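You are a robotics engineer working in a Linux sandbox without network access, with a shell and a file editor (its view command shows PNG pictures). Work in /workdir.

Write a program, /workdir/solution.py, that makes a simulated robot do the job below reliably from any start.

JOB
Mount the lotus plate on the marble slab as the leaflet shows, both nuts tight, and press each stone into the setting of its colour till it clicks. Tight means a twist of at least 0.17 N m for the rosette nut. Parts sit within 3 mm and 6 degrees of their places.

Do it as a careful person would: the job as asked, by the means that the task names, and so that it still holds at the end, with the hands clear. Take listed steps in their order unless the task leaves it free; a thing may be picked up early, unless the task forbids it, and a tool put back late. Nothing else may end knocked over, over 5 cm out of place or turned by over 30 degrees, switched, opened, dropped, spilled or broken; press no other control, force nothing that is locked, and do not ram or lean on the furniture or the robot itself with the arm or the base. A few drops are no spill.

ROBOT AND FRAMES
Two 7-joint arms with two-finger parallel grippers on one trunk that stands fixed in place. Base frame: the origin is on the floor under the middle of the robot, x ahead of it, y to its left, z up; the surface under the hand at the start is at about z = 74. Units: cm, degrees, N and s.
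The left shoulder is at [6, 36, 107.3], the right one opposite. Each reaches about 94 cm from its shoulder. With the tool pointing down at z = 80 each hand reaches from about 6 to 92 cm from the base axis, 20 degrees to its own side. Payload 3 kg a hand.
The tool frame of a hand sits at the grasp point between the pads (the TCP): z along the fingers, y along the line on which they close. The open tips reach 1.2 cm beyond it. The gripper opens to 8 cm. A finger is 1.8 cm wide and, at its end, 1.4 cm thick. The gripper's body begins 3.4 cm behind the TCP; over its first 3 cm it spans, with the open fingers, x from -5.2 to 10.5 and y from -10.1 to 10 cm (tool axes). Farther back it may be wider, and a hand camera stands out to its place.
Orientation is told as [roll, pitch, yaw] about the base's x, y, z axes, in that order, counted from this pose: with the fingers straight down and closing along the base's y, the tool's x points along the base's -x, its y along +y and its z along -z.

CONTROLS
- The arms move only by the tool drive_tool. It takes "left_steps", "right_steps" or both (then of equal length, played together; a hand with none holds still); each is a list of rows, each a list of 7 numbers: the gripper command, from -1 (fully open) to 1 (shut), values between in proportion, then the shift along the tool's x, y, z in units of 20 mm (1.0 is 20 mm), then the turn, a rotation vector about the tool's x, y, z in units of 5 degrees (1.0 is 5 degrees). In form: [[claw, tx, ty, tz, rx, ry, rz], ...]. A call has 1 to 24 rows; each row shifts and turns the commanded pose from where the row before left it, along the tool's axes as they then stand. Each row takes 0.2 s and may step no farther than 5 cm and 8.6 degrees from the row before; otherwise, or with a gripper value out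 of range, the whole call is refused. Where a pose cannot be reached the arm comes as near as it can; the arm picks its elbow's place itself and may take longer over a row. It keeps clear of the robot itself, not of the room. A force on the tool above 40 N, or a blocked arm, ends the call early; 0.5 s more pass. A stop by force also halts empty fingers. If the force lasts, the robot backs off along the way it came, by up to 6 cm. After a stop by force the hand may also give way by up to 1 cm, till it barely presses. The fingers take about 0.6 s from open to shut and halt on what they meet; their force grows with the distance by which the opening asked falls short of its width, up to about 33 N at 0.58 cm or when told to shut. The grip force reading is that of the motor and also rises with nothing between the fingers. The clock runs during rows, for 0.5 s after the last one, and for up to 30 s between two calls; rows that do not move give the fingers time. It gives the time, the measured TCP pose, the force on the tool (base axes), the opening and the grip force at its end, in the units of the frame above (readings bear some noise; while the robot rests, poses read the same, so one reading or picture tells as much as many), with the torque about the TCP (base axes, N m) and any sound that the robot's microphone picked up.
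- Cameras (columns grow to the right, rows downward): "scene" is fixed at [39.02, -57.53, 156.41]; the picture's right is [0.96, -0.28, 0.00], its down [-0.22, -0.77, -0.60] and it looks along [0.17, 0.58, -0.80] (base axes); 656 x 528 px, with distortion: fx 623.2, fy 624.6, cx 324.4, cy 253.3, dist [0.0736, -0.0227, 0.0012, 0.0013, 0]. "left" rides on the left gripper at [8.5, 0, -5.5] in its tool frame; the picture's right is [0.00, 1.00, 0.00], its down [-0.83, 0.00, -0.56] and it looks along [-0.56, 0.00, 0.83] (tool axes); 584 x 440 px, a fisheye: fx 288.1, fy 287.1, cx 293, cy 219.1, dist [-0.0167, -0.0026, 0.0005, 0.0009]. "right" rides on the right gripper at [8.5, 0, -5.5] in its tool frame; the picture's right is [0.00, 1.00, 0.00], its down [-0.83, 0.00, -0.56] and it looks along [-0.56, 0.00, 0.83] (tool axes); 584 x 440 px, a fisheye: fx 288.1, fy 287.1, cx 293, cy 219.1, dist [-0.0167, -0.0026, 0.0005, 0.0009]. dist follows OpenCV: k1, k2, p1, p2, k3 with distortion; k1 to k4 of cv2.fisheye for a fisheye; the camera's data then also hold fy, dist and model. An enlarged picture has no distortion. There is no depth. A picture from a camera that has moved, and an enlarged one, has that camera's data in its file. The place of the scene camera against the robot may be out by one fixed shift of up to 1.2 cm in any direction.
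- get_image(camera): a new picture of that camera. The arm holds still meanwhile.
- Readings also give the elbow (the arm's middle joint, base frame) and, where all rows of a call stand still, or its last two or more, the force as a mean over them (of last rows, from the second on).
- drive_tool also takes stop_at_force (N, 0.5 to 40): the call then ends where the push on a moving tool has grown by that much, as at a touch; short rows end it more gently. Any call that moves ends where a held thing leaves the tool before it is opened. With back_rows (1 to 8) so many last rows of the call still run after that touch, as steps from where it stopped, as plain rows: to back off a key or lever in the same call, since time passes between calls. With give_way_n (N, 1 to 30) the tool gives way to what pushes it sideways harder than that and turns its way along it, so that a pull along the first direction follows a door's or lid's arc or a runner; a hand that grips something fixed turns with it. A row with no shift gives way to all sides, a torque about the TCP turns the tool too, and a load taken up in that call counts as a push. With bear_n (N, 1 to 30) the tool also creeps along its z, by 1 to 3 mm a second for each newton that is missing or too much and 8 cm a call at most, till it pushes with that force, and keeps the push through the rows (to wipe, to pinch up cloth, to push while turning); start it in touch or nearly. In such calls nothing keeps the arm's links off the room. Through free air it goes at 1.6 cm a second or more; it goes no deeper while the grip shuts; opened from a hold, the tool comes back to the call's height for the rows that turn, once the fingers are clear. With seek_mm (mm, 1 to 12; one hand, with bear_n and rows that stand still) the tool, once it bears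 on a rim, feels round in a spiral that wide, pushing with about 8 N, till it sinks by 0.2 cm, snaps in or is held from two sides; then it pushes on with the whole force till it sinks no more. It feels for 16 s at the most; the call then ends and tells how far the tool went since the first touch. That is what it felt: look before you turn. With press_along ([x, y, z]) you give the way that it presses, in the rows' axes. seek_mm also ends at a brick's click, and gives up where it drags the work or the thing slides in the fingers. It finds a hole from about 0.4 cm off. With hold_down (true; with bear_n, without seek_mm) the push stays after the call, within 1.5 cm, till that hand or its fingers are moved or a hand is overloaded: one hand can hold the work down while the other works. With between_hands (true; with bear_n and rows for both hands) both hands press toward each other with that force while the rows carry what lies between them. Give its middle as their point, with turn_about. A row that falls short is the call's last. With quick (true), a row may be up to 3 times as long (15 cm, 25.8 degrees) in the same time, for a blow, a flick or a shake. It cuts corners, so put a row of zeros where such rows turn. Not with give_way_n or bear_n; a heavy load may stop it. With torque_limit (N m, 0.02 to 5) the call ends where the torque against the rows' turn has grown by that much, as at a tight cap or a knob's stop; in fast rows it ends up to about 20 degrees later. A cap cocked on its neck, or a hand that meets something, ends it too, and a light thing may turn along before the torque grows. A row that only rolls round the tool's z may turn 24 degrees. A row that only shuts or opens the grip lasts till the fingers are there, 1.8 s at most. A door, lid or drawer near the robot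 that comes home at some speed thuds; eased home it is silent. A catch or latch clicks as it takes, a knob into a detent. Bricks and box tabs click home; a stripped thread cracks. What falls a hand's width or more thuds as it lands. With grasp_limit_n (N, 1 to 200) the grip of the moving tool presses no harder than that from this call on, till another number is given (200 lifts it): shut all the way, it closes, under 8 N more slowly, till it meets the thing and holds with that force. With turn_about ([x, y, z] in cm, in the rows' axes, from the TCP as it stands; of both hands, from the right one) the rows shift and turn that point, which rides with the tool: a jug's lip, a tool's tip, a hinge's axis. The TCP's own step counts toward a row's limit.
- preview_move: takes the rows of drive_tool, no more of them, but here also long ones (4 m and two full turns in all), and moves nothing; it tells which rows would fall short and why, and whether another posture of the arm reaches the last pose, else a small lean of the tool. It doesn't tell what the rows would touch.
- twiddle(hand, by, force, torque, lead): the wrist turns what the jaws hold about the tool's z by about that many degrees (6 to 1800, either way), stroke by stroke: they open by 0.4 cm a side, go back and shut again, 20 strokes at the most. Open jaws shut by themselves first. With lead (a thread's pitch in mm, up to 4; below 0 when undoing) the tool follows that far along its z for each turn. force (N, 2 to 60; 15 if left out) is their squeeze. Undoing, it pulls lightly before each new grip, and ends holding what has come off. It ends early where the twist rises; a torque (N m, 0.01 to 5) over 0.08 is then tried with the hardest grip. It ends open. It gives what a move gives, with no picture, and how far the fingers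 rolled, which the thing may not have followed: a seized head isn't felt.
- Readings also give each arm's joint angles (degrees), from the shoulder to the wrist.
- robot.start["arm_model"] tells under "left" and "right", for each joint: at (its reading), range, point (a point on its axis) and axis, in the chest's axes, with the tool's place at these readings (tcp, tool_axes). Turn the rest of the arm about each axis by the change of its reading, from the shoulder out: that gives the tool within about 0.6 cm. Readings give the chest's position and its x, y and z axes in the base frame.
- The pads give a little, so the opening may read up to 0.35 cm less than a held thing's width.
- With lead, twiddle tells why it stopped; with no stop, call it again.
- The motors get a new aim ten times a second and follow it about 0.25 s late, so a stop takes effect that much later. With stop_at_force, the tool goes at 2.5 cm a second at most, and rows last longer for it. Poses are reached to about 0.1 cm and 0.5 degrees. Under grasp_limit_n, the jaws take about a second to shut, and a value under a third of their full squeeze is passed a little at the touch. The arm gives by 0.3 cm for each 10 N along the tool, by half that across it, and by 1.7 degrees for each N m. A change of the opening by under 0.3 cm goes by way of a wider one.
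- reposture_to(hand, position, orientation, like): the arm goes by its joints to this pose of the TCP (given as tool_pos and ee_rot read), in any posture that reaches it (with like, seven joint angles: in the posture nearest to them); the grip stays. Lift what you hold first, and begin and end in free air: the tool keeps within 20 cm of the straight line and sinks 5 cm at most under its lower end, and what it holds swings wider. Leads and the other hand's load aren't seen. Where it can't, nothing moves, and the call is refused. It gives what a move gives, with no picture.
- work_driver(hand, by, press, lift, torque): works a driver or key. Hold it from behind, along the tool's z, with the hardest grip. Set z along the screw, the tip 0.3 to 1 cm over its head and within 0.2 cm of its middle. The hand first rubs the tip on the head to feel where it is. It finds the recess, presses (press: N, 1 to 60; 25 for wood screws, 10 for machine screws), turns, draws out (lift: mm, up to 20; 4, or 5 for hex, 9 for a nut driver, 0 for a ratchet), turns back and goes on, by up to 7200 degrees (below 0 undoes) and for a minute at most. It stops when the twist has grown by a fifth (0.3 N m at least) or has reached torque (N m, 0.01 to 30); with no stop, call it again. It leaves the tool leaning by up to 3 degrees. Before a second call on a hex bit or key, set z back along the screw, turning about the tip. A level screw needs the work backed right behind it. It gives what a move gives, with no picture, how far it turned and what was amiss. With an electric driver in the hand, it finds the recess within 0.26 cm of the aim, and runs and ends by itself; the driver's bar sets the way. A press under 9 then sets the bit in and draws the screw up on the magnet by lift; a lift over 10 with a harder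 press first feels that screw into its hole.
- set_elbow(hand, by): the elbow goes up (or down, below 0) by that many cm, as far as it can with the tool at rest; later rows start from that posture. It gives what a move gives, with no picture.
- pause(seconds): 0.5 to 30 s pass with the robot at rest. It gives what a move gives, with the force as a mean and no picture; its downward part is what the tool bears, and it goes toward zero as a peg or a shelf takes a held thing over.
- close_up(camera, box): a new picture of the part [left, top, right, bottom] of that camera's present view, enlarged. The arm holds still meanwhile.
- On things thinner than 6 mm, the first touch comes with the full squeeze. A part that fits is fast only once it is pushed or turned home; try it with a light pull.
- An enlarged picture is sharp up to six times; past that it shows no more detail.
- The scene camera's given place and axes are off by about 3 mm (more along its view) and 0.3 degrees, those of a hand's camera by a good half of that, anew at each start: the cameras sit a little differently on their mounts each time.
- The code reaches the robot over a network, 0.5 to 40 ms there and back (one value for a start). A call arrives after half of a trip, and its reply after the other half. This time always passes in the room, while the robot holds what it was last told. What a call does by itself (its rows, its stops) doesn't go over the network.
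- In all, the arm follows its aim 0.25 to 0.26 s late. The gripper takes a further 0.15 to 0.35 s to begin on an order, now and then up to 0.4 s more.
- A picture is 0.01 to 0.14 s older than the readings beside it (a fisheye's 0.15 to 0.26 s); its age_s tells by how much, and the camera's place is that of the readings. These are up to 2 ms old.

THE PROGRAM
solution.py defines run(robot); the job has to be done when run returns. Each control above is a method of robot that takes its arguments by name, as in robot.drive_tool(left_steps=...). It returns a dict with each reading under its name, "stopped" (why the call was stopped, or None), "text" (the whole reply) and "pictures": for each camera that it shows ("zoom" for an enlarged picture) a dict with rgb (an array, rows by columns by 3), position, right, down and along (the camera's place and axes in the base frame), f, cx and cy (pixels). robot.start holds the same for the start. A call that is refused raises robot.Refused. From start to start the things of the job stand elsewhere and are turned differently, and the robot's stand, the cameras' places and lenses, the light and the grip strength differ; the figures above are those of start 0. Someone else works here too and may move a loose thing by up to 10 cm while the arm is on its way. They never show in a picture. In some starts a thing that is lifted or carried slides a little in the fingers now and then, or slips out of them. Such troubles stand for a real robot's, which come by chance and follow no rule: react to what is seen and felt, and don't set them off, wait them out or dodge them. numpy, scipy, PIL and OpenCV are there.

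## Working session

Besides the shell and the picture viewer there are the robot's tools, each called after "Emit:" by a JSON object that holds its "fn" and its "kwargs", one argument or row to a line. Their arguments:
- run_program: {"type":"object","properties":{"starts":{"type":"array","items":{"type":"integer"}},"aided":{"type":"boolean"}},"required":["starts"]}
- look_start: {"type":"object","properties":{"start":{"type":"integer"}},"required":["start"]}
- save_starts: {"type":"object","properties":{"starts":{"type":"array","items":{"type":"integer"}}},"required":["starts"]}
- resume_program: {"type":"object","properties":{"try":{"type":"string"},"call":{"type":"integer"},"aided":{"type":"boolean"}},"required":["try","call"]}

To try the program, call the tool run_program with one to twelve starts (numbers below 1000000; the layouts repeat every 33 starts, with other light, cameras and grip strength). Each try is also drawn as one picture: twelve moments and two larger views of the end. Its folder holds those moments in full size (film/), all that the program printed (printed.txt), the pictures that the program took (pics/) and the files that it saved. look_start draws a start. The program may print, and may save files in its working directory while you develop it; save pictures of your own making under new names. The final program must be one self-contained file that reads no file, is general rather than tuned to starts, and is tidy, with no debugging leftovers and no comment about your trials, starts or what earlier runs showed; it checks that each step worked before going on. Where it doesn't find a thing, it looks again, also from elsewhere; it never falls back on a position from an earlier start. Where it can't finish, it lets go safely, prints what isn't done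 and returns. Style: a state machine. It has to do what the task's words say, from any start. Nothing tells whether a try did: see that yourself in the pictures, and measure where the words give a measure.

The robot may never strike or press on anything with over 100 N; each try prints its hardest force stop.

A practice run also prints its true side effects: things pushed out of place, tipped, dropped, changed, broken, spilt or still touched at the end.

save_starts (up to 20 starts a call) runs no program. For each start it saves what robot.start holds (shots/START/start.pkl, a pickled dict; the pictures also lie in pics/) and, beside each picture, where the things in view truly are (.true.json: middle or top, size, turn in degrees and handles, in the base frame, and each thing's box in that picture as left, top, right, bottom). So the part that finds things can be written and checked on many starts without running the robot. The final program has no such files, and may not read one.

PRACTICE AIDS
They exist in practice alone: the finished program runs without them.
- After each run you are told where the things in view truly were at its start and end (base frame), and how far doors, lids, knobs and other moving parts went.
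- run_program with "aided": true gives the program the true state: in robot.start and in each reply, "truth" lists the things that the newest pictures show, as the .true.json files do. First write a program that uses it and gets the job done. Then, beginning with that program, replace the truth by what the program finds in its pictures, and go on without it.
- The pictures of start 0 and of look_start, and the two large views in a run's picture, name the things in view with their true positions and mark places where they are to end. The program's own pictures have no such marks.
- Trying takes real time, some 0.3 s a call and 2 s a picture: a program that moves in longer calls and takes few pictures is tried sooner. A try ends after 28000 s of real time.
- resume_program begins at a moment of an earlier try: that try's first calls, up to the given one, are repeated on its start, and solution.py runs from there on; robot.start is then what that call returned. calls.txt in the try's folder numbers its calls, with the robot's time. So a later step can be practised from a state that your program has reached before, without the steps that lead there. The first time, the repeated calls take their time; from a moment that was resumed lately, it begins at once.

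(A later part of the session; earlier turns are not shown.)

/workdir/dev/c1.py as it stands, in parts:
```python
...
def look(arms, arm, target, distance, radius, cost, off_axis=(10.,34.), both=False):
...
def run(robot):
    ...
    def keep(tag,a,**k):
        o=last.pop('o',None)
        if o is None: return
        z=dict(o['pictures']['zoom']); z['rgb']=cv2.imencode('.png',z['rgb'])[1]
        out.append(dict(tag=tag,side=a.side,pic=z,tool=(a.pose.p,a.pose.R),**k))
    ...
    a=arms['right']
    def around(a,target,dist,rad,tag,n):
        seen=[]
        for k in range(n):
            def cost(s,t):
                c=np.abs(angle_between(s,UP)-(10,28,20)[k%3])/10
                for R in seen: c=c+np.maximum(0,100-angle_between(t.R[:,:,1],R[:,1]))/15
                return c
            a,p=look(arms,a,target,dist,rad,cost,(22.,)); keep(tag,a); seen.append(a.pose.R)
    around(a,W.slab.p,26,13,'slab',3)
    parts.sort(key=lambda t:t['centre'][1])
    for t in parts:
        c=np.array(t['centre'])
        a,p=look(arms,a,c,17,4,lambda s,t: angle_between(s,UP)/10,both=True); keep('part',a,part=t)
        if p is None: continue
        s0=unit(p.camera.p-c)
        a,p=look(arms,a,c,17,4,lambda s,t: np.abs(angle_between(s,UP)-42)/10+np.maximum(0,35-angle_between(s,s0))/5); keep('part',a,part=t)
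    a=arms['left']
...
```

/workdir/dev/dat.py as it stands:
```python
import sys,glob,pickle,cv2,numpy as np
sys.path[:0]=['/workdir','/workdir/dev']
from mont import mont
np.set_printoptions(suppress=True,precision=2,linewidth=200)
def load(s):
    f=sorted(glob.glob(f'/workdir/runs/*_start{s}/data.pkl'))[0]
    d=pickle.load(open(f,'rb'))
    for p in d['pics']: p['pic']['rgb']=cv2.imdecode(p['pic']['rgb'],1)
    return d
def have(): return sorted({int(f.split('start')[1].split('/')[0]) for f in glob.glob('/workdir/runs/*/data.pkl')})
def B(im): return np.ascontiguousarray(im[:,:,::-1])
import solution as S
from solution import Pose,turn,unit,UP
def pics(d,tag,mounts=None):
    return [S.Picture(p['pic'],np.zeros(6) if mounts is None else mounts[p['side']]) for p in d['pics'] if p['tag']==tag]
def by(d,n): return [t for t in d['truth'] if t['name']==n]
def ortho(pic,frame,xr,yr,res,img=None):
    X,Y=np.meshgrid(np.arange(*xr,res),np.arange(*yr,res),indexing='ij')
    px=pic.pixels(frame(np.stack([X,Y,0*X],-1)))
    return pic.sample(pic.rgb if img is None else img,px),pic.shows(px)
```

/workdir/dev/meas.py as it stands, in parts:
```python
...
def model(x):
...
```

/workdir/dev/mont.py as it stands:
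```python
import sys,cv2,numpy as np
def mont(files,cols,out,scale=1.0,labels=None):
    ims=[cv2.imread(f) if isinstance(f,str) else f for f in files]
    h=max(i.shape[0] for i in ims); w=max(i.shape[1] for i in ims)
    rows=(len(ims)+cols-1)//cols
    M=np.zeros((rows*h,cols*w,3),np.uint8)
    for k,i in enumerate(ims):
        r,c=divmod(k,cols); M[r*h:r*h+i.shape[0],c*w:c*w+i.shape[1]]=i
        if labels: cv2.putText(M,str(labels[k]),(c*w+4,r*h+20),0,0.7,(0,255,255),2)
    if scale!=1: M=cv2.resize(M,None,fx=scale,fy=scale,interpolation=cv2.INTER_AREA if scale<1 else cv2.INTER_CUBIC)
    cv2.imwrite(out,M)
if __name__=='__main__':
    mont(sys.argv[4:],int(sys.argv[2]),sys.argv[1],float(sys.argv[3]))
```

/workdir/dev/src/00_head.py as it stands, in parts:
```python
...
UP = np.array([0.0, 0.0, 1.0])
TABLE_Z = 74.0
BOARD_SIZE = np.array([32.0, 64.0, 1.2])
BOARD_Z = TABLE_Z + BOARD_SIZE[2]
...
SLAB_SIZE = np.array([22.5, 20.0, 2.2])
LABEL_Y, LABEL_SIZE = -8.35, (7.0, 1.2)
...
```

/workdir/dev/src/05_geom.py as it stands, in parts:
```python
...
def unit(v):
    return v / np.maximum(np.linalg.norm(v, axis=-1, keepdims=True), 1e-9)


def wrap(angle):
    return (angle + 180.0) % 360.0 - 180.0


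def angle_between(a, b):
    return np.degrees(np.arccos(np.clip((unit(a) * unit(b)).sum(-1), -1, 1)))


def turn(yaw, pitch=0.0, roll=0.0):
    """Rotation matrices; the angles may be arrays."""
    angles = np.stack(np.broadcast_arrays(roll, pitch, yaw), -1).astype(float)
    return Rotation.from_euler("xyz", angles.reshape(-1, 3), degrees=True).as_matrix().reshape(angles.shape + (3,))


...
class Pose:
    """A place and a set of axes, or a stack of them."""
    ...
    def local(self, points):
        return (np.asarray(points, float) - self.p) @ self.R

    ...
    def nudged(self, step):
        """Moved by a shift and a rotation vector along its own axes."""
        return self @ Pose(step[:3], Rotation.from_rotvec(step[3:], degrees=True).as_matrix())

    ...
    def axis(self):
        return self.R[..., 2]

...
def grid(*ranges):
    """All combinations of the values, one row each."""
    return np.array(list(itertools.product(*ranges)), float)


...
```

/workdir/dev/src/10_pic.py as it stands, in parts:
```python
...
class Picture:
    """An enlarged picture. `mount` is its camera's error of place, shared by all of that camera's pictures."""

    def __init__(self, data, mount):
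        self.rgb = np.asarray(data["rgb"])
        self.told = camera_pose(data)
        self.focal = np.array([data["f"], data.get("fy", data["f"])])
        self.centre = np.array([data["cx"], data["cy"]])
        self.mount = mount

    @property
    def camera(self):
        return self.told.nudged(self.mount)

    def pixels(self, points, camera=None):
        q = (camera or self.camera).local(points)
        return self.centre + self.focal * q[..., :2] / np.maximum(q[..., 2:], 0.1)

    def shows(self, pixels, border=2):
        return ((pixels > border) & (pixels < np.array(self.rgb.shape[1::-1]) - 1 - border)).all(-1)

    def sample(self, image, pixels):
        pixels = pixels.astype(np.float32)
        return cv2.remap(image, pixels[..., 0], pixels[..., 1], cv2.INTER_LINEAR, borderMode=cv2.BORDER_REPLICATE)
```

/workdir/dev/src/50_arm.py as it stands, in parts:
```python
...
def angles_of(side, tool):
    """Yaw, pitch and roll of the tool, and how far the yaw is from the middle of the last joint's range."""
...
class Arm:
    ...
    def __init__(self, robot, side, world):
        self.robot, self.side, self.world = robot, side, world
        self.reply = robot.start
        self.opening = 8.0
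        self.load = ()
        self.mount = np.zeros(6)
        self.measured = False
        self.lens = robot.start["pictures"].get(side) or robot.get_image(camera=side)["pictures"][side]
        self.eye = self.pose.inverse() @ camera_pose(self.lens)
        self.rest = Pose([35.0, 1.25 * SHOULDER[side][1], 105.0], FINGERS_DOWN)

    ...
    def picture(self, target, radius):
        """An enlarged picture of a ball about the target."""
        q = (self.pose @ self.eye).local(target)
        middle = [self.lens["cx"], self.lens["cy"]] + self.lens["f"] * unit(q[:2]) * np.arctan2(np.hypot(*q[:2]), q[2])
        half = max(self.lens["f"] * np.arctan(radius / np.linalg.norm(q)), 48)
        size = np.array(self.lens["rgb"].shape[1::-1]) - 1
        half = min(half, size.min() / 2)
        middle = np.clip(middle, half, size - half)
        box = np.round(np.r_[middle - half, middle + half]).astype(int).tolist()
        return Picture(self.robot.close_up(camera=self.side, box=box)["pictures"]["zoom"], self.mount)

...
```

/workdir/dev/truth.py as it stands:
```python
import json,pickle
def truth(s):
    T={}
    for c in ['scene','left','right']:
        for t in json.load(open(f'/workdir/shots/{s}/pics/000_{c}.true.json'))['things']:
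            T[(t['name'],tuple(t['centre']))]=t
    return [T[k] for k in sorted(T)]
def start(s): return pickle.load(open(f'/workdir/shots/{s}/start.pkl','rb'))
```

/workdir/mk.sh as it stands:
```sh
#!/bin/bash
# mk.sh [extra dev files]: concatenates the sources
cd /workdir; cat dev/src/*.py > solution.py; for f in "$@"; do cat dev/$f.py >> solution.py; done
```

View /workdir/view/a.png

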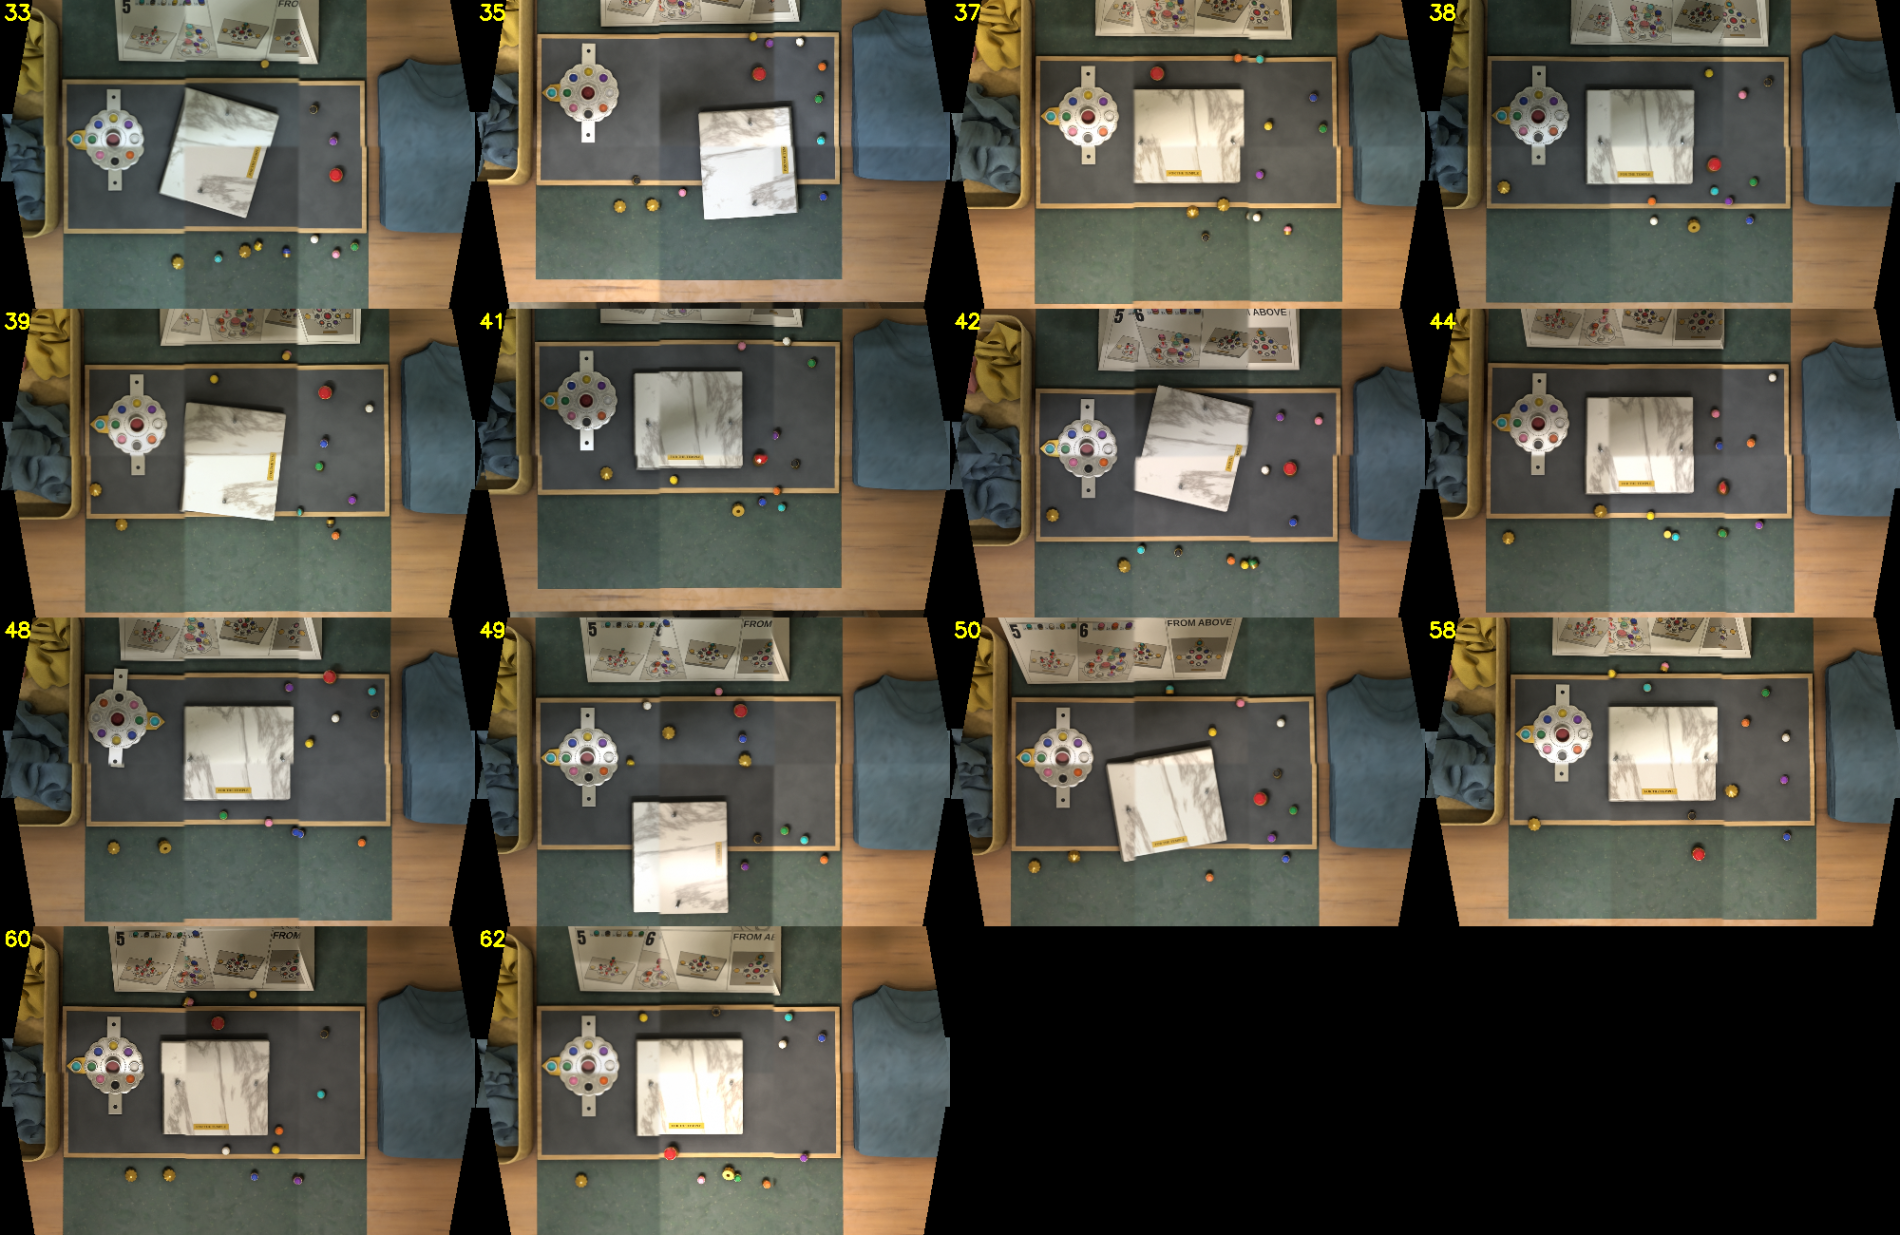

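```bash
cd /workdir/dev; python3 -c "
from dat import *
ims=[]
for s in (33,49,62):
    d=load(s); P=pics(d,'slab'); Q=pics(d,'plate')
    ims+=[B(p.rgb) for p in P[3:6]+Q[:2]]
mont(ims,5,'../view/a.png',0.62)
for s in (33,): 
    for p in load(s)['pics']: print(p['tag'],p['side'],round(p['pic']['f']),round(p['pic']['cx']),round(p['pic']['cy']),end=' | ')
"
```

```text
survey left 410 286 463 | survey left 415 290 459 | survey left 406 288 466 | survey right 412 288 464 | survey right 402 296 463 | survey right 410 294 462 | slab right 473 293 438 | slab right 473 292 442 | slab right 471 293 440 | part right 972 300 780 | part right 1201 276 279 | part right 979 296 785 | part right 1213 294 276 | part right 974 290 770 | part right 1206 278 304 | part right 971 305 780 | part right 1202 287 301 | part right 945 313 778 | part right 1201 278 297 | part right 962 298 761 | part right 1221 278 306 | part right 978 296 767 | part right 1202 301 315 | part right 945 311 761 | part right 1221 301 324 | part right 945 288 764 | part right 1214 290 295 | part right 982 303 771 | part right 1190 270 304 | part right 977 298 767 | part right 1207 296 285 | part right 963 296 778 | part right 1223 292 274 | slab left 475 295 427 | slab left 471 293 440 | slab left 471 288 441 | plate left 498 301 435 | plate left 510 288 436 | plate left 502 292 445 | 
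```

View /workdir/view/a.png

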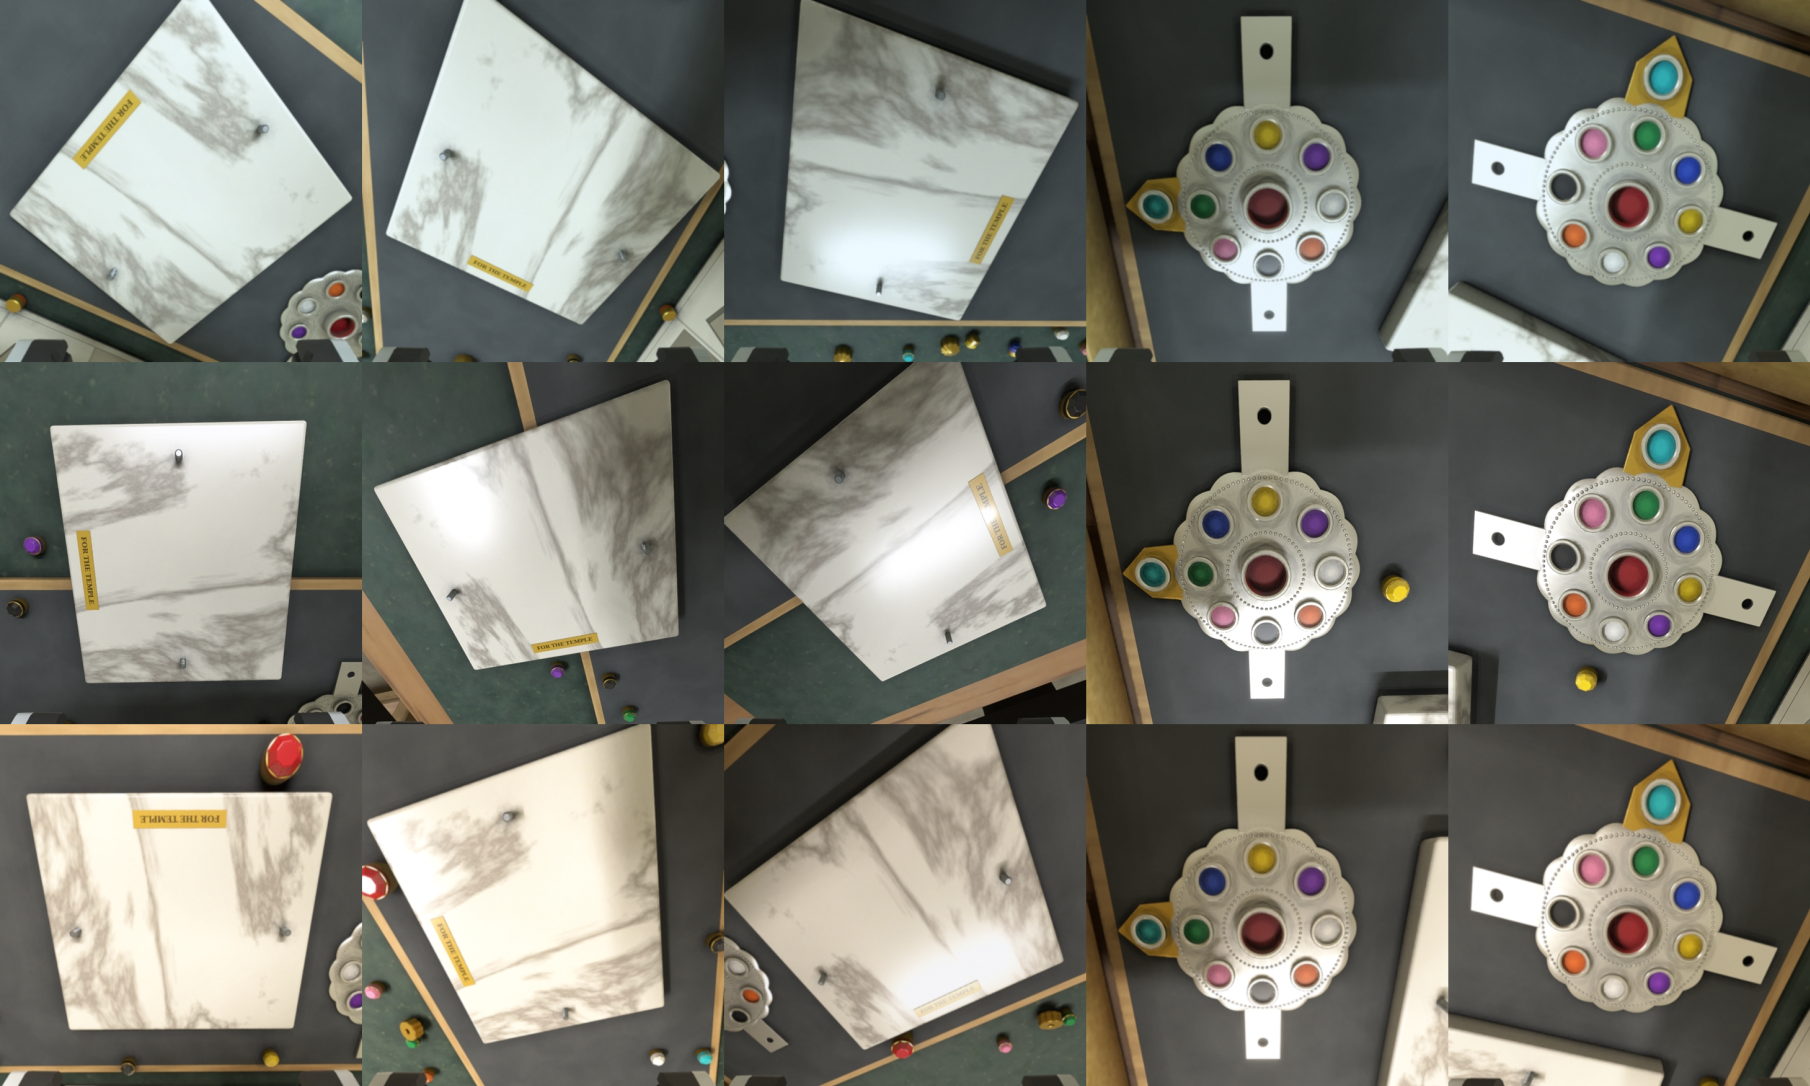

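```bash
cd /workdir/dev/src; cat > 20_find.py <<'E'

# ---------------------------------------------------------------------------------------------- the large things

class TopView:
    """Pictures laid out on a level plane; each spot is taken from the camera that stood most nearly above it."""

    def __init__(self, pictures, level, step=0.2):
        cameras = np.array([picture.camera.p for picture in pictures])
        aims = np.array([picture.spot(level) for picture in pictures])
        self.step, self.level = step, level
        self.corner = aims[:, :2].min(0) - 24
        self.x, self.y = np.meshgrid(*(np.arange(low, high + 24, step) for low, high in zip(self.corner, aims.max(0))),
                                     indexing="ij")
        points = np.stack([self.x, self.y, np.full_like(self.x, level)], -1)
        self.rgb = np.zeros(points.shape, np.float32)
        nearest = np.full(self.x.shape, np.inf)
        for picture, camera in zip(pictures, cameras):
            pixels = picture.pixels(points)
            distance = np.where(picture.shows(pixels), np.linalg.norm(points - camera, axis=-1), np.inf)
            self.rgb[distance < nearest] = picture.sample(picture.balanced(1.0), pixels)[distance < nearest]
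            nearest = np.minimum(nearest, distance)
        self.seen = np.isfinite(nearest)

    def match(self, layers, yaws):
        """The level pose that best fits layers of (map, points on the thing, their weights), and its score."""
        half = int(max(np.linalg.norm(points, axis=1).max() for _, points, _ in layers) / self.step) + 2
        best = None, -np.inf
        for yaw in yaws:
            score = 0
            for image, points, weights in layers:
                kernel = np.zeros((2 * half + 1,) * 2, np.float32)
                cells = np.round(points @ turn(yaw)[:2, :2].T / self.step).astype(int) + half
                np.add.at(kernel, tuple(cells.T), weights)
                score = score + cv2.filter2D(np.float32(image * self.seen), -1, kernel, borderType=cv2.BORDER_CONSTANT)
            cell = np.unravel_index(score.argmax(), score.shape)
            if score[cell] > best[1]:
                best = Pose([self.x[cell], self.y[cell], self.level], turn(yaw)), score[cell]
        return best


def rectangle(width, height, spacing=0.5):
    """Points on the outline of a rectangle about the origin, and their outward normals."""
    points, normals = [], []
    for normal, depth, length in (((1, 0), width, height), ((-1, 0), width, height), ((0, 1), height, width), ((0, -1), height, width)):
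        along = np.linspace(-1, 1, max(int(length / spacing), 2))[:, None] * (length / 2 - 0.3)
        points.append(np.multiply(normal, depth / 2) + along * normal[::-1])
        normals.append(np.tile(normal, (len(along), 1)))
    return np.vstack(points), np.vstack(normals).astype(float)


def circle(centre, radius, count):
    normals = np.column_stack([f(np.arange(count) * 2 * np.pi / count) for f in (np.cos, np.sin)])
    return centre + radius * normals, normals


def bands(outline, *offsets_and_weights):
    """Template points at some offsets from an outline."""
    points, normals = outline
    return (np.vstack([points + offset * normals for offset, _ in offsets_and_weights]),
            np.repeat([weight / len(points) for _, weight in offsets_and_weights], len(points)))


def warmth(rgb):
    return (rgb[..., 0] - rgb[..., 2]) / (rgb[..., 0] + rgb[..., 2] + 0.1)


def find_board(pictures):
    """The board, by the thin wooden band round it."""
    view = TopView(pictures, BOARD_Z)
    wood = np.clip(warmth(view.rgb) / 0.25, 0, 1)
    pose, score = view.match([(wood, *bands(rectangle(*BOARD_SIZE[:2]), (-0.45, 1), (-1.5, -0.7), (0.7, -0.3)))], range(-12, 13))
    return pose if score > 0.35 else None


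def find_leaflet(pictures, board):
    """The foot of the leaflet: where the dark mat beyond the board gives way to white paper."""
    view = TopView(pictures, TABLE_Z, 0.1)
    beyond = board.local(np.stack([view.x, view.y, view.x], -1))[..., 0] - BOARD_SIZE[0] / 2
    pale = ndimage.gaussian_filter(np.log(view.rgb[..., 0] + 0.05) - 2 * np.maximum(warmth(view.rgb) - 0.25, 0), 1)
    rise = np.clip(np.roll(pale, -2, 0) - np.roll(pale, 2, 0), 0, 1) * (beyond > 1.0) * ndimage.binary_erosion(view.seen, iterations=5)
    line = np.column_stack([np.zeros(85), np.linspace(-21, 21, 85)])
    pose, score = view.match([(rise, line, np.full(85, 1 / 85))], np.arange(-10, 10.1, 0.5))
    return pose if score > 0.35 else None


def find_slab(pictures, leaflet):
    """The slab, by its pale top and the label on it."""
    view = TopView(pictures, BOARD_Z + SLAB_SIZE[2], 0.25)
    pale = np.clip((view.rgb.min(-1) - 1.0) / 0.4, 0, 1) * (view.x < leaflet.p[0])
    outline = bands(rectangle(*SLAB_SIZE[:2]), (-4.0, 0.3), (-0.6, 0.7), (0.6, -0.7))
    pose, score = view.match([(pale, *outline)], range(0, 180, 3))
    label = bands(rectangle(*LABEL_SIZE), (-0.3, 1))[0] + [0, LABEL_Y]

    def brass_on_label(slab):
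        return np.mean(warmth(view.rgb)[tuple(((slab(np.c_[label, 0 * label[:, 0]])[:, :2] - view.corner) / view.step).round().astype(int).T)])

    return max((pose, pose @ Pose(R=turn(180))), key=brass_on_label) if score > 0.4 else None

E
cat > 25_edges.py <<'E'

# ---------------------------------------------------------------------------------------------- exact poses from edges

def edges(outline, height, contrast, drop=0):
    """Rows of point, outward normal, the change of colour going outward, and the side on which a wall drops (if any)."""
    points, normals = outline
    ones = np.ones((len(points), 1))
    return np.hstack([points, height * ones, normals, 0 * ones, ones * unit(np.array(contrast, float)), drop * ones])


DARKER = (-1, -1, -1)
BOARD_EDGES = edges(rectangle(*(BOARD_SIZE[:2] - 1.8), 1.0), 0, (1, 0, -1))
LABEL_EDGES = edges(rectangle(*LABEL_SIZE, 0.25), 0, (-1, -0.3, 1.3)) + np.r_[0, LABEL_Y, np.zeros(8)]
SLAB_EDGES = np.vstack([edges(rectangle(*(SLAB_SIZE[:2] - 0.06)), -0.04, DARKER, 1), LABEL_EDGES])


def fit_edges(model, pose, pictures, reach, firmness=0.0, calibrate=False):
    """Moves the pose till the model's edges lie on those of the pictures; returns it and the share that fits.

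    Edges are sought up to `reach` from where they are expected. `firmness` holds each of the six freedoms
    to the pose given. With `calibrate` the mount of the pictures' camera is found as well.
    """
    points, normals, contrast, drop = model[:, :3], model[:, 3:6], model[:, 6:9], model[:, 9]
    offsets = np.linspace(-1, 1, 41)
    step = np.r_[np.zeros(6), pictures[0].mount if calibrate else []]
    firmness = np.r_[np.broadcast_to(firmness, 6), [12, 12, 12, 10, 10, 10] if calibrate else []]

    def cameras(step):
        return [picture.told.nudged(step[6:] if calibrate else picture.mount) for picture in pictures]

    def misses(step):
        placed = pose.nudged(step[:6])(points)
        return np.concatenate([((picture.pixels(placed[used], camera) - marks) * across).sum(-1)
                               for picture, camera, (used, marks, across) in zip(pictures, cameras(step), found)])

    for span in np.geomspace(reach, 0.1, 4):
        now, found = pose.nudged(step[:6]), []
        for picture, camera in zip(pictures, cameras(step)):
            pixels = picture.pixels(now(points[:, None] + span * offsets[:, None] * normals[:, None]), camera)
            slope = (np.gradient(picture.sample(picture.balanced(0.9), pixels), axis=1) * contrast[:, None]).sum(-1)
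            peak = slope.argmax(1)
            facing = drop * (normals * (now.local(camera.p) - points)).sum(-1) > 0
            used = picture.shows(pixels).all(1) & ~facing
            weights = np.maximum(slope - 0.7 * slope.max(1, keepdims=True), 1e-9) * (np.abs(np.arange(41) - peak[:, None]) < 9)
            marks = (pixels * weights[..., None]).sum(1) / weights.sum(1, keepdims=True)
            along = picture.pixels(now(points + 0.01 * np.cross(normals, UP)), camera) - pixels[:, 20]
            found.append((used, marks[used], unit(along[used, ::-1] * [1, -1])))
        if sum(used.sum() for used, _, _ in found) < 15:
            return pose, 0.0
        scale = 0.3 + 3 * span

        def residuals(step):
            miss = misses(step)
            return np.r_[np.sign(miss) * scale * np.sqrt(np.log1p((miss / scale) ** 2)), 0.1 * firmness * step, 1e-3 * step]

        step = least_squares(residuals, step, x_scale=np.tile([0.1, 0.1, 0.1, 1, 1, 1], len(step) // 6), max_nfev=15).x
    if calibrate:
        pictures[0].mount[:] = step[6:]
    return pose.nudged(step[:6]), np.mean(np.abs(misses(step)) < 0.8)

E
python3 - <<'E'
s=open('10_pic.py').read()
s=s.replace('''    """An enlarged picture. `mount` is its camera's error of place, shared by all of that camera's pictures."""

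    def __init__(self, data, mount):''','''    """An enlarged picture. All of a camera's pictures share its `mount` (error of place) and `grey` (the board's colour)."""

    def __init__(self, data, mount, grey):''').replace("self.mount = mount\n","self.mount, self.grey = mount, grey\n")
s=s.rstrip('\n')+'''

    def spot(self, level):
        """The point at that height which is seen in the middle of the picture."""
        ray = self.camera.R @ np.r_[(np.array(self.rgb.shape[1::-1]) / 2 - self.centre) / self.focal, 1]
        return self.camera.p + ray * (level - self.camera.p[2]) / ray[2]

    def balanced(self, blur):
        """The picture, smoothed, in units of the board's colour."""
        return cv2.GaussianBlur(np.float32(self.rgb / self.grey), (0, 0), blur)

'''
open('10_pic.py','w').write(s)
s=open('50_arm.py').read()
s=s.replace("self.mount = np.zeros(6)\n","self.mount, self.grey = np.zeros(6), np.full(3, 85.0)\n").replace('["zoom"], self.mount)','["zoom"], self.mount, self.grey)')
open('50_arm.py','w').write(s)
E
cat >> 20_find.py <<'E'

def board_colour(pictures, board):
    """The colour of the board's bare top in one camera's pictures."""
    points = board(grid(np.linspace(-14, 14, 29), np.linspace(-30, 30, 61), [0]))[:, None]
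    colours = np.vstack([picture.sample(picture.rgb, picture.pixels(points))[picture.shows(picture.pixels(points))]
                         for picture in pictures]).astype(float)
    brightness = colours.mean(1)
    typical = np.percentile(brightness, 35)
    return np.median(colours[(brightness > 0.8 * typical) & (brightness < 1.25 * typical)], axis=0)

E
cd ..; python3 - <<'E'
s=open('dat.py').read()
s=s.replace('''def pics(d,tag,mounts=None):
    return [S.Picture(p['pic'],np.zeros(6) if mounts is None else mounts[p['side']]) for p in d['pics'] if p['tag']==tag]''','''def pics(d,tag,side=None):
    d.setdefault('mount',{k:np.zeros(6) for k in('left','right')}); d.setdefault('grey',{k:np.full(3,85.) for k in('left','right')})
    return [S.Picture(p['pic'],d['mount'][p['side']],d['grey'][p['side']]) for p in d['pics'] if p['tag']==tag and side in(None,p['side'])]''')
open('dat.py','w').write(s)
E
cat > t1.py <<'E'
from dat import *
import time
for s in have():
    d=load(s); t0=time.time(); P=pics(d,'survey'); b=S.find_board(P); b,q=S.fit_edges(S.BOARD_EDGES,b,P,0.5,[0,0,1e3,1e3,1e3,0])
    for k in d['grey']: d['grey'][k][:]=S.board_colour(pics(d,'survey',k),b)
    t1=time.time(); l=S.find_leaflet(P,b); t2=time.time(); sl=S.find_slab(P,l); t3=time.time()
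    tb,tl,ts=[by(d,n)[0] for n in('grey work board','plaque leaflet','marble slab')]
    print(s,'board',b.p[:2]-tb['centre'][:2],round(b.yaw,1),round(q,2),*d['grey'].values(),'leaf',(l.p-tl['centre'])[:2],l.yaw-tl['yaw']-90,'slab',(sl.p-ts['centre'])[:2],S.wrap(sl.yaw-ts['yaw']).round(),np.diff([t0,t1,t2,t3]))
    sl,q=S.fit_edges(S.SLAB_EDGES,sl,P,0.9,[0,0,10,2,2,0])
    R={}
    for k in d['grey']:
        R[k],q2=S.fit_edges(S.SLAB_EDGES,sl,pics(d,'slab',k),0.5,calibrate=True)
        print('    ',k,round(q,2),round(q2,2),(R[k].p-[*ts['centre'][:2],77.4]).round(3).tolist(),R[k].yaw.round(2),R[k].axis[:2]*57.3,d['mount'][k])
    pickle.dump(dict(board=(b.p,b.R),leaflet=(l.p,l.R),slab=(R['left'].p,R['left'].R),mount=d['mount'],grey=d['grey']),open(f'cache/{s}.pkl','wb'))
E
mkdir -p cache; ../mk.sh; python3 t1.py
```

```text
33 board [ 0.04 -0.18] 0.1 0.47 [70. 77. 79.] [85. 88. 88.] leaf [-9.26  1.49] 1.0 slab [0.26 0.2 ] 1.0 [1.7  4.43 0.91]
     left 0.51 0.89 [0.002, 0.002, -1.177] -13.34 [-0.16 -0.22] [-0.54 -0.25  0.8   0.26  1.97 -2.37]
     right 0.51 0.81 [-0.074, 0.02, 1.014] -15.64 [0.14 0.54] [-0.28  0.59 -0.8  -0.02  0.83 -1.07]
35 board [-0.09  0.2 ] 0.4 0.45 [94. 95. 94.] [85. 90. 94.] leaf [-9.57  0.24] 0.5 slab [-0.04 -0.02] -1.0 [1.65 5.07 0.85]
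     left 0.6 0.85 [-0.062, -0.058, 0.436] 4.8 [-0.07  0.48] [-0.42  0.11 -0.74 -0.09  0.79 -1.07]
     right 0.6 0.82 [0.07, 0.058, -0.127] 0.12 [-0.1  -0.19] [ 0.41 -0.04  0.26 -0.04 -1.48  2.99]
37 board [ 0.1 -0.2] 0.2 0.5 [95. 92. 83.] [91. 88. 80.] leaf [-9.44  0.73] 0.0 slab [0.1  0.34] -0.0 [1.55 4.07 0.85]
     left 0.68 0.72 [0.125, -0.053, 0.032] -94.28 [-0.46 -0.22] [ 0.86 -0.05  0.28 -0.12 -2.78  3.78]
     right 0.68 0.75 [0.032, -0.026, 0.272] -89.34 [ 0.39 -0.33] [-0.37  0.23 -0.61  0.18  1.38 -0.9 ]
38 board [-0.06 -0.02] -0.2 0.46 [60. 64. 64.] [77. 80. 79.] leaf [-9.62 -0.29] 0.0 slab [-0.12  0.18] -0.0 [1.66 4.82 0.93]
     left 0.69 0.86 [0.001, 0.046, -0.943] -90.56 [0.43 0.12] [-0.16 -0.26  0.78  0.09  0.12  0.57]
     right 0.69 0.76 [-0.051, 0.073, 0.461] -89.47 [0.24 0.29] [ 0.11  0.2  -0.39  0.02  0.18 -0.56]
39 board [0.15 0.01] 0.4 0.49 [74. 74. 69.] [89. 91. 88.] leaf [-9.16 -0.31] 0.5 slab [ 0.17 -0.03] 1.0 [1.33 4.21 0.8 ]
     left 0.73 0.77 [0.232, -0.226, -2.599] -7.81 [-0.16 -1.12] [-0.43 -1.22  2.27 -0.47  0.66  1.54]
     right 0.73 0.92 [0.006, -0.031, 0.93] -6.34 [0.08 0.01] [-0.07  0.18 -0.68 -0.32  0.33 -0.4 ]
41 board [0.17 0.23] 0.3 0.62 [65. 68. 68.] [75. 77. 75.] leaf [-8.98  6.05] 0.5 slab [-0.11  0.12] -0.0 [1.53 4.34 0.87]
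     left 0.74 0.7 [-0.061, -0.011, 0.861] -93.49 [ 0.26 -0.29] [ 1.15  0.67 -0.82 -0.36 -2.67  2.79]
     right 0.74 0.85 [0.001, 0.039, 0.013] -92.06 [ 0.19 -0.53] [ 0.45 -0.14  0.01 -0.07 -1.34  1.6 ]
42 board [ 0.03 -0.16] 0.1 0.52 [72. 72. 74.] [83. 82. 82.] leaf [-9.45 -0.28] 0.0 slab [-0.12  0.04] -2.0 [1.36 3.99 0.78]
     left 0.71 0.72 [0.31, -0.209, 1.057] -15.48 [ 0.15 -1.13] [ 0.36  0.14 -0.86 -0.85 -1.41  0.86]
     right 0.71 0.9 [-0.036, 0.05, -0.892] -12.07 [-0.    0.05] [-0.38 -0.33  0.71 -0.09  0.44 -0.92]
44 board [ 0.04 -0.06] 0.2 0.5 [67. 65. 62.] [89. 89. 90.] leaf [-9.14  0.35] -0.5 slab [-0.06 -0.04] -0.0 [1.45 4.38 0.83]
     left 0.67 0.7 [0.214, 0.005, -0.979] -86.97 [0.12 0.26] [-0.11 -0.08  0.93  0.36  1.29 -2.38]
     right 0.67 0.81 [0.035, -0.045, 0.273] -91.86 [ 0.12 -0.19] [ 0.45  0.21 -0.21 -0.24 -0.98  1.68]
48 board [0.13 0.  ] 0.0 0.5 [66. 68. 67.] [78. 80. 81.] leaf [-9.36  1.85] 0.5 slab [-0.06  0.19] -0.0 [1.33 3.9  0.78]
     left 0.75 0.76 [0.114, -0.046, -0.219] -90.17 [0.25 0.19] [ 0.27 -0.3   0.41 -0.35 -0.42 -0.09]
     right 0.75 0.68 [0.076, 0.146, -0.625] -91.63 [ 0.34 -0.41] [ 0.24 -0.37  0.5  -0.2  -0.66  1.04]
49 board [0.09 0.04] -0.0 0.6 [77. 80. 80.] [69. 68. 64.] leaf [-9.42  0.19] 0.5 slab [ 0.28 -0.04] -1.0 [1.73 4.82 0.95]
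     left 0.69 0.93 [-0.008, 0.008, -0.5] -0.16 [-5.24  0.32] [ 0.34 -0.2   0.18 -0.13 -0.74  1.13]
     right 0.69 0.77 [0.022, -0.066, 0.174] 0.5 [-5.31  0.23] [-0.11  0.38 -0.16 -0.02 -0.1   0.57]
50 board [ 0.05 -0.04] 0.4 0.46 [74. 71. 66.] [82. 82. 80.] leaf [-9.52 -0.11] 0.5 slab [0.3  0.33] 2.0 [1.48 4.66 1.06]
     left 0.68 0.83 [-0.052, -0.007, -2.183] -74.43 [-0.14 -0.29] [-0.52 -1.07  1.88  0.03  2.77 -5.16]
     right 0.68 0.66 [0.007, 0.004, -0.707] -76.94 [ 0.25 -0.28] [-0.67 -0.39  0.42 -0.03  2.36 -3.12]
58 board [ 0.03 -0.01] 0.1 0.54 [90. 89. 84.] [89. 86. 81.] leaf [-9.53 -0.39] 0.0 slab [-0.15  0.55] -0.0 [1.84 5.23 0.97]
     left 0.76 0.9 [0.118, -0.02, -0.618] -92.4 [-0.03 -0.14] [ 0.33 -0.43  0.35 -0.09 -1.42  1.96]
     right 0.76 0.8 [0.076, 0.08, 1.08] -87.45 [ 0.12 -0.23] [-0.59  0.59 -1.29 -0.19  1.6  -2.08]
60 board [0.03 0.08] -0.1 0.6 [67. 65. 61.] [73. 70. 66.] leaf [-9.65 -0.17] 0.5 slab [-0.07  0.03] -0.0 [2.02 5.94 1.07]
     left 0.52 0.78 [-0.057, -0.008, -0.405] -90.16 [0.12 0.19] [-0.04 -0.17  0.14 -0.06  0.31 -0.06]
     right 0.52 0.72 [-0.059, -0.031, 0.177] -89.24 [-0.02  0.17] [-0.12  0.16 -0.51 -0.27  0.31 -0.67]
62 board [ 0.12 -0.01] 0.3 0.42 [81. 80. 75.] [108. 103.  97.] leaf [-9.34  0.25] 0.5 slab [-0.05  0.11] -0.0 [1.42 4.57 0.89]
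     left 0.65 0.85 [0.002, -0.04, -0.44] -89.3 [0.36 0.1 ] [ 0.13 -0.03  0.46 -0.06  0.09 -0.58]
     right 0.65 0.8 [-0.065, -0.101, 0.16] -88.9 [ 0.16 -0.17] [-0.14  0.11 -0.73 -0.19  0.58 -0.67]
```

```bash
cd /workdir/dev; sed -i 's/0.1 \* firmness \* step/firmness * step/' src/25_edges.py; python3 - <<'E'
s=open('src/50_arm.py').read()
s=s.replace('''        """An enlarged picture of a ball about the target."""
''','''        """An enlarged picture of a ball about the target, once the hand has come to rest."""
        self.reply = self.robot.pause(seconds=0.5)
''')
open('src/50_arm.py','w').write(s)
s=open('c1.py').read()
a=s.index("    def around("); b=s.index("    around(a,W.slab.p")
s=s[:a]+'''    def around(a,target,dist,rad,tag,n):
        seen=[]
        for k in range(n):
            pitch,off=((20,22.),(-12,30.),(45,14.),(0,22.))[k]
            def cost(s,t):
                c=np.abs(angles_of(a.side,t)[0][:,1]-pitch)/10
                for R in seen: c=c+np.maximum(0,90-angle_between(t.R[:,:,1],R[:,1]))/15
                return c
            a,p=look(arms,a,target,dist,rad,cost,(off,)); keep(tag,a); seen.append(a.pose.R)
'''+s[b:]
s=s.replace("26,13,'slab',3","25,13,'slab',4")
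open('c1.py','w').write(s)
E
echo "    def pause(s,seconds): return s.st" >> fake.py; ../mk.sh c1
```

```text
(no output)
```

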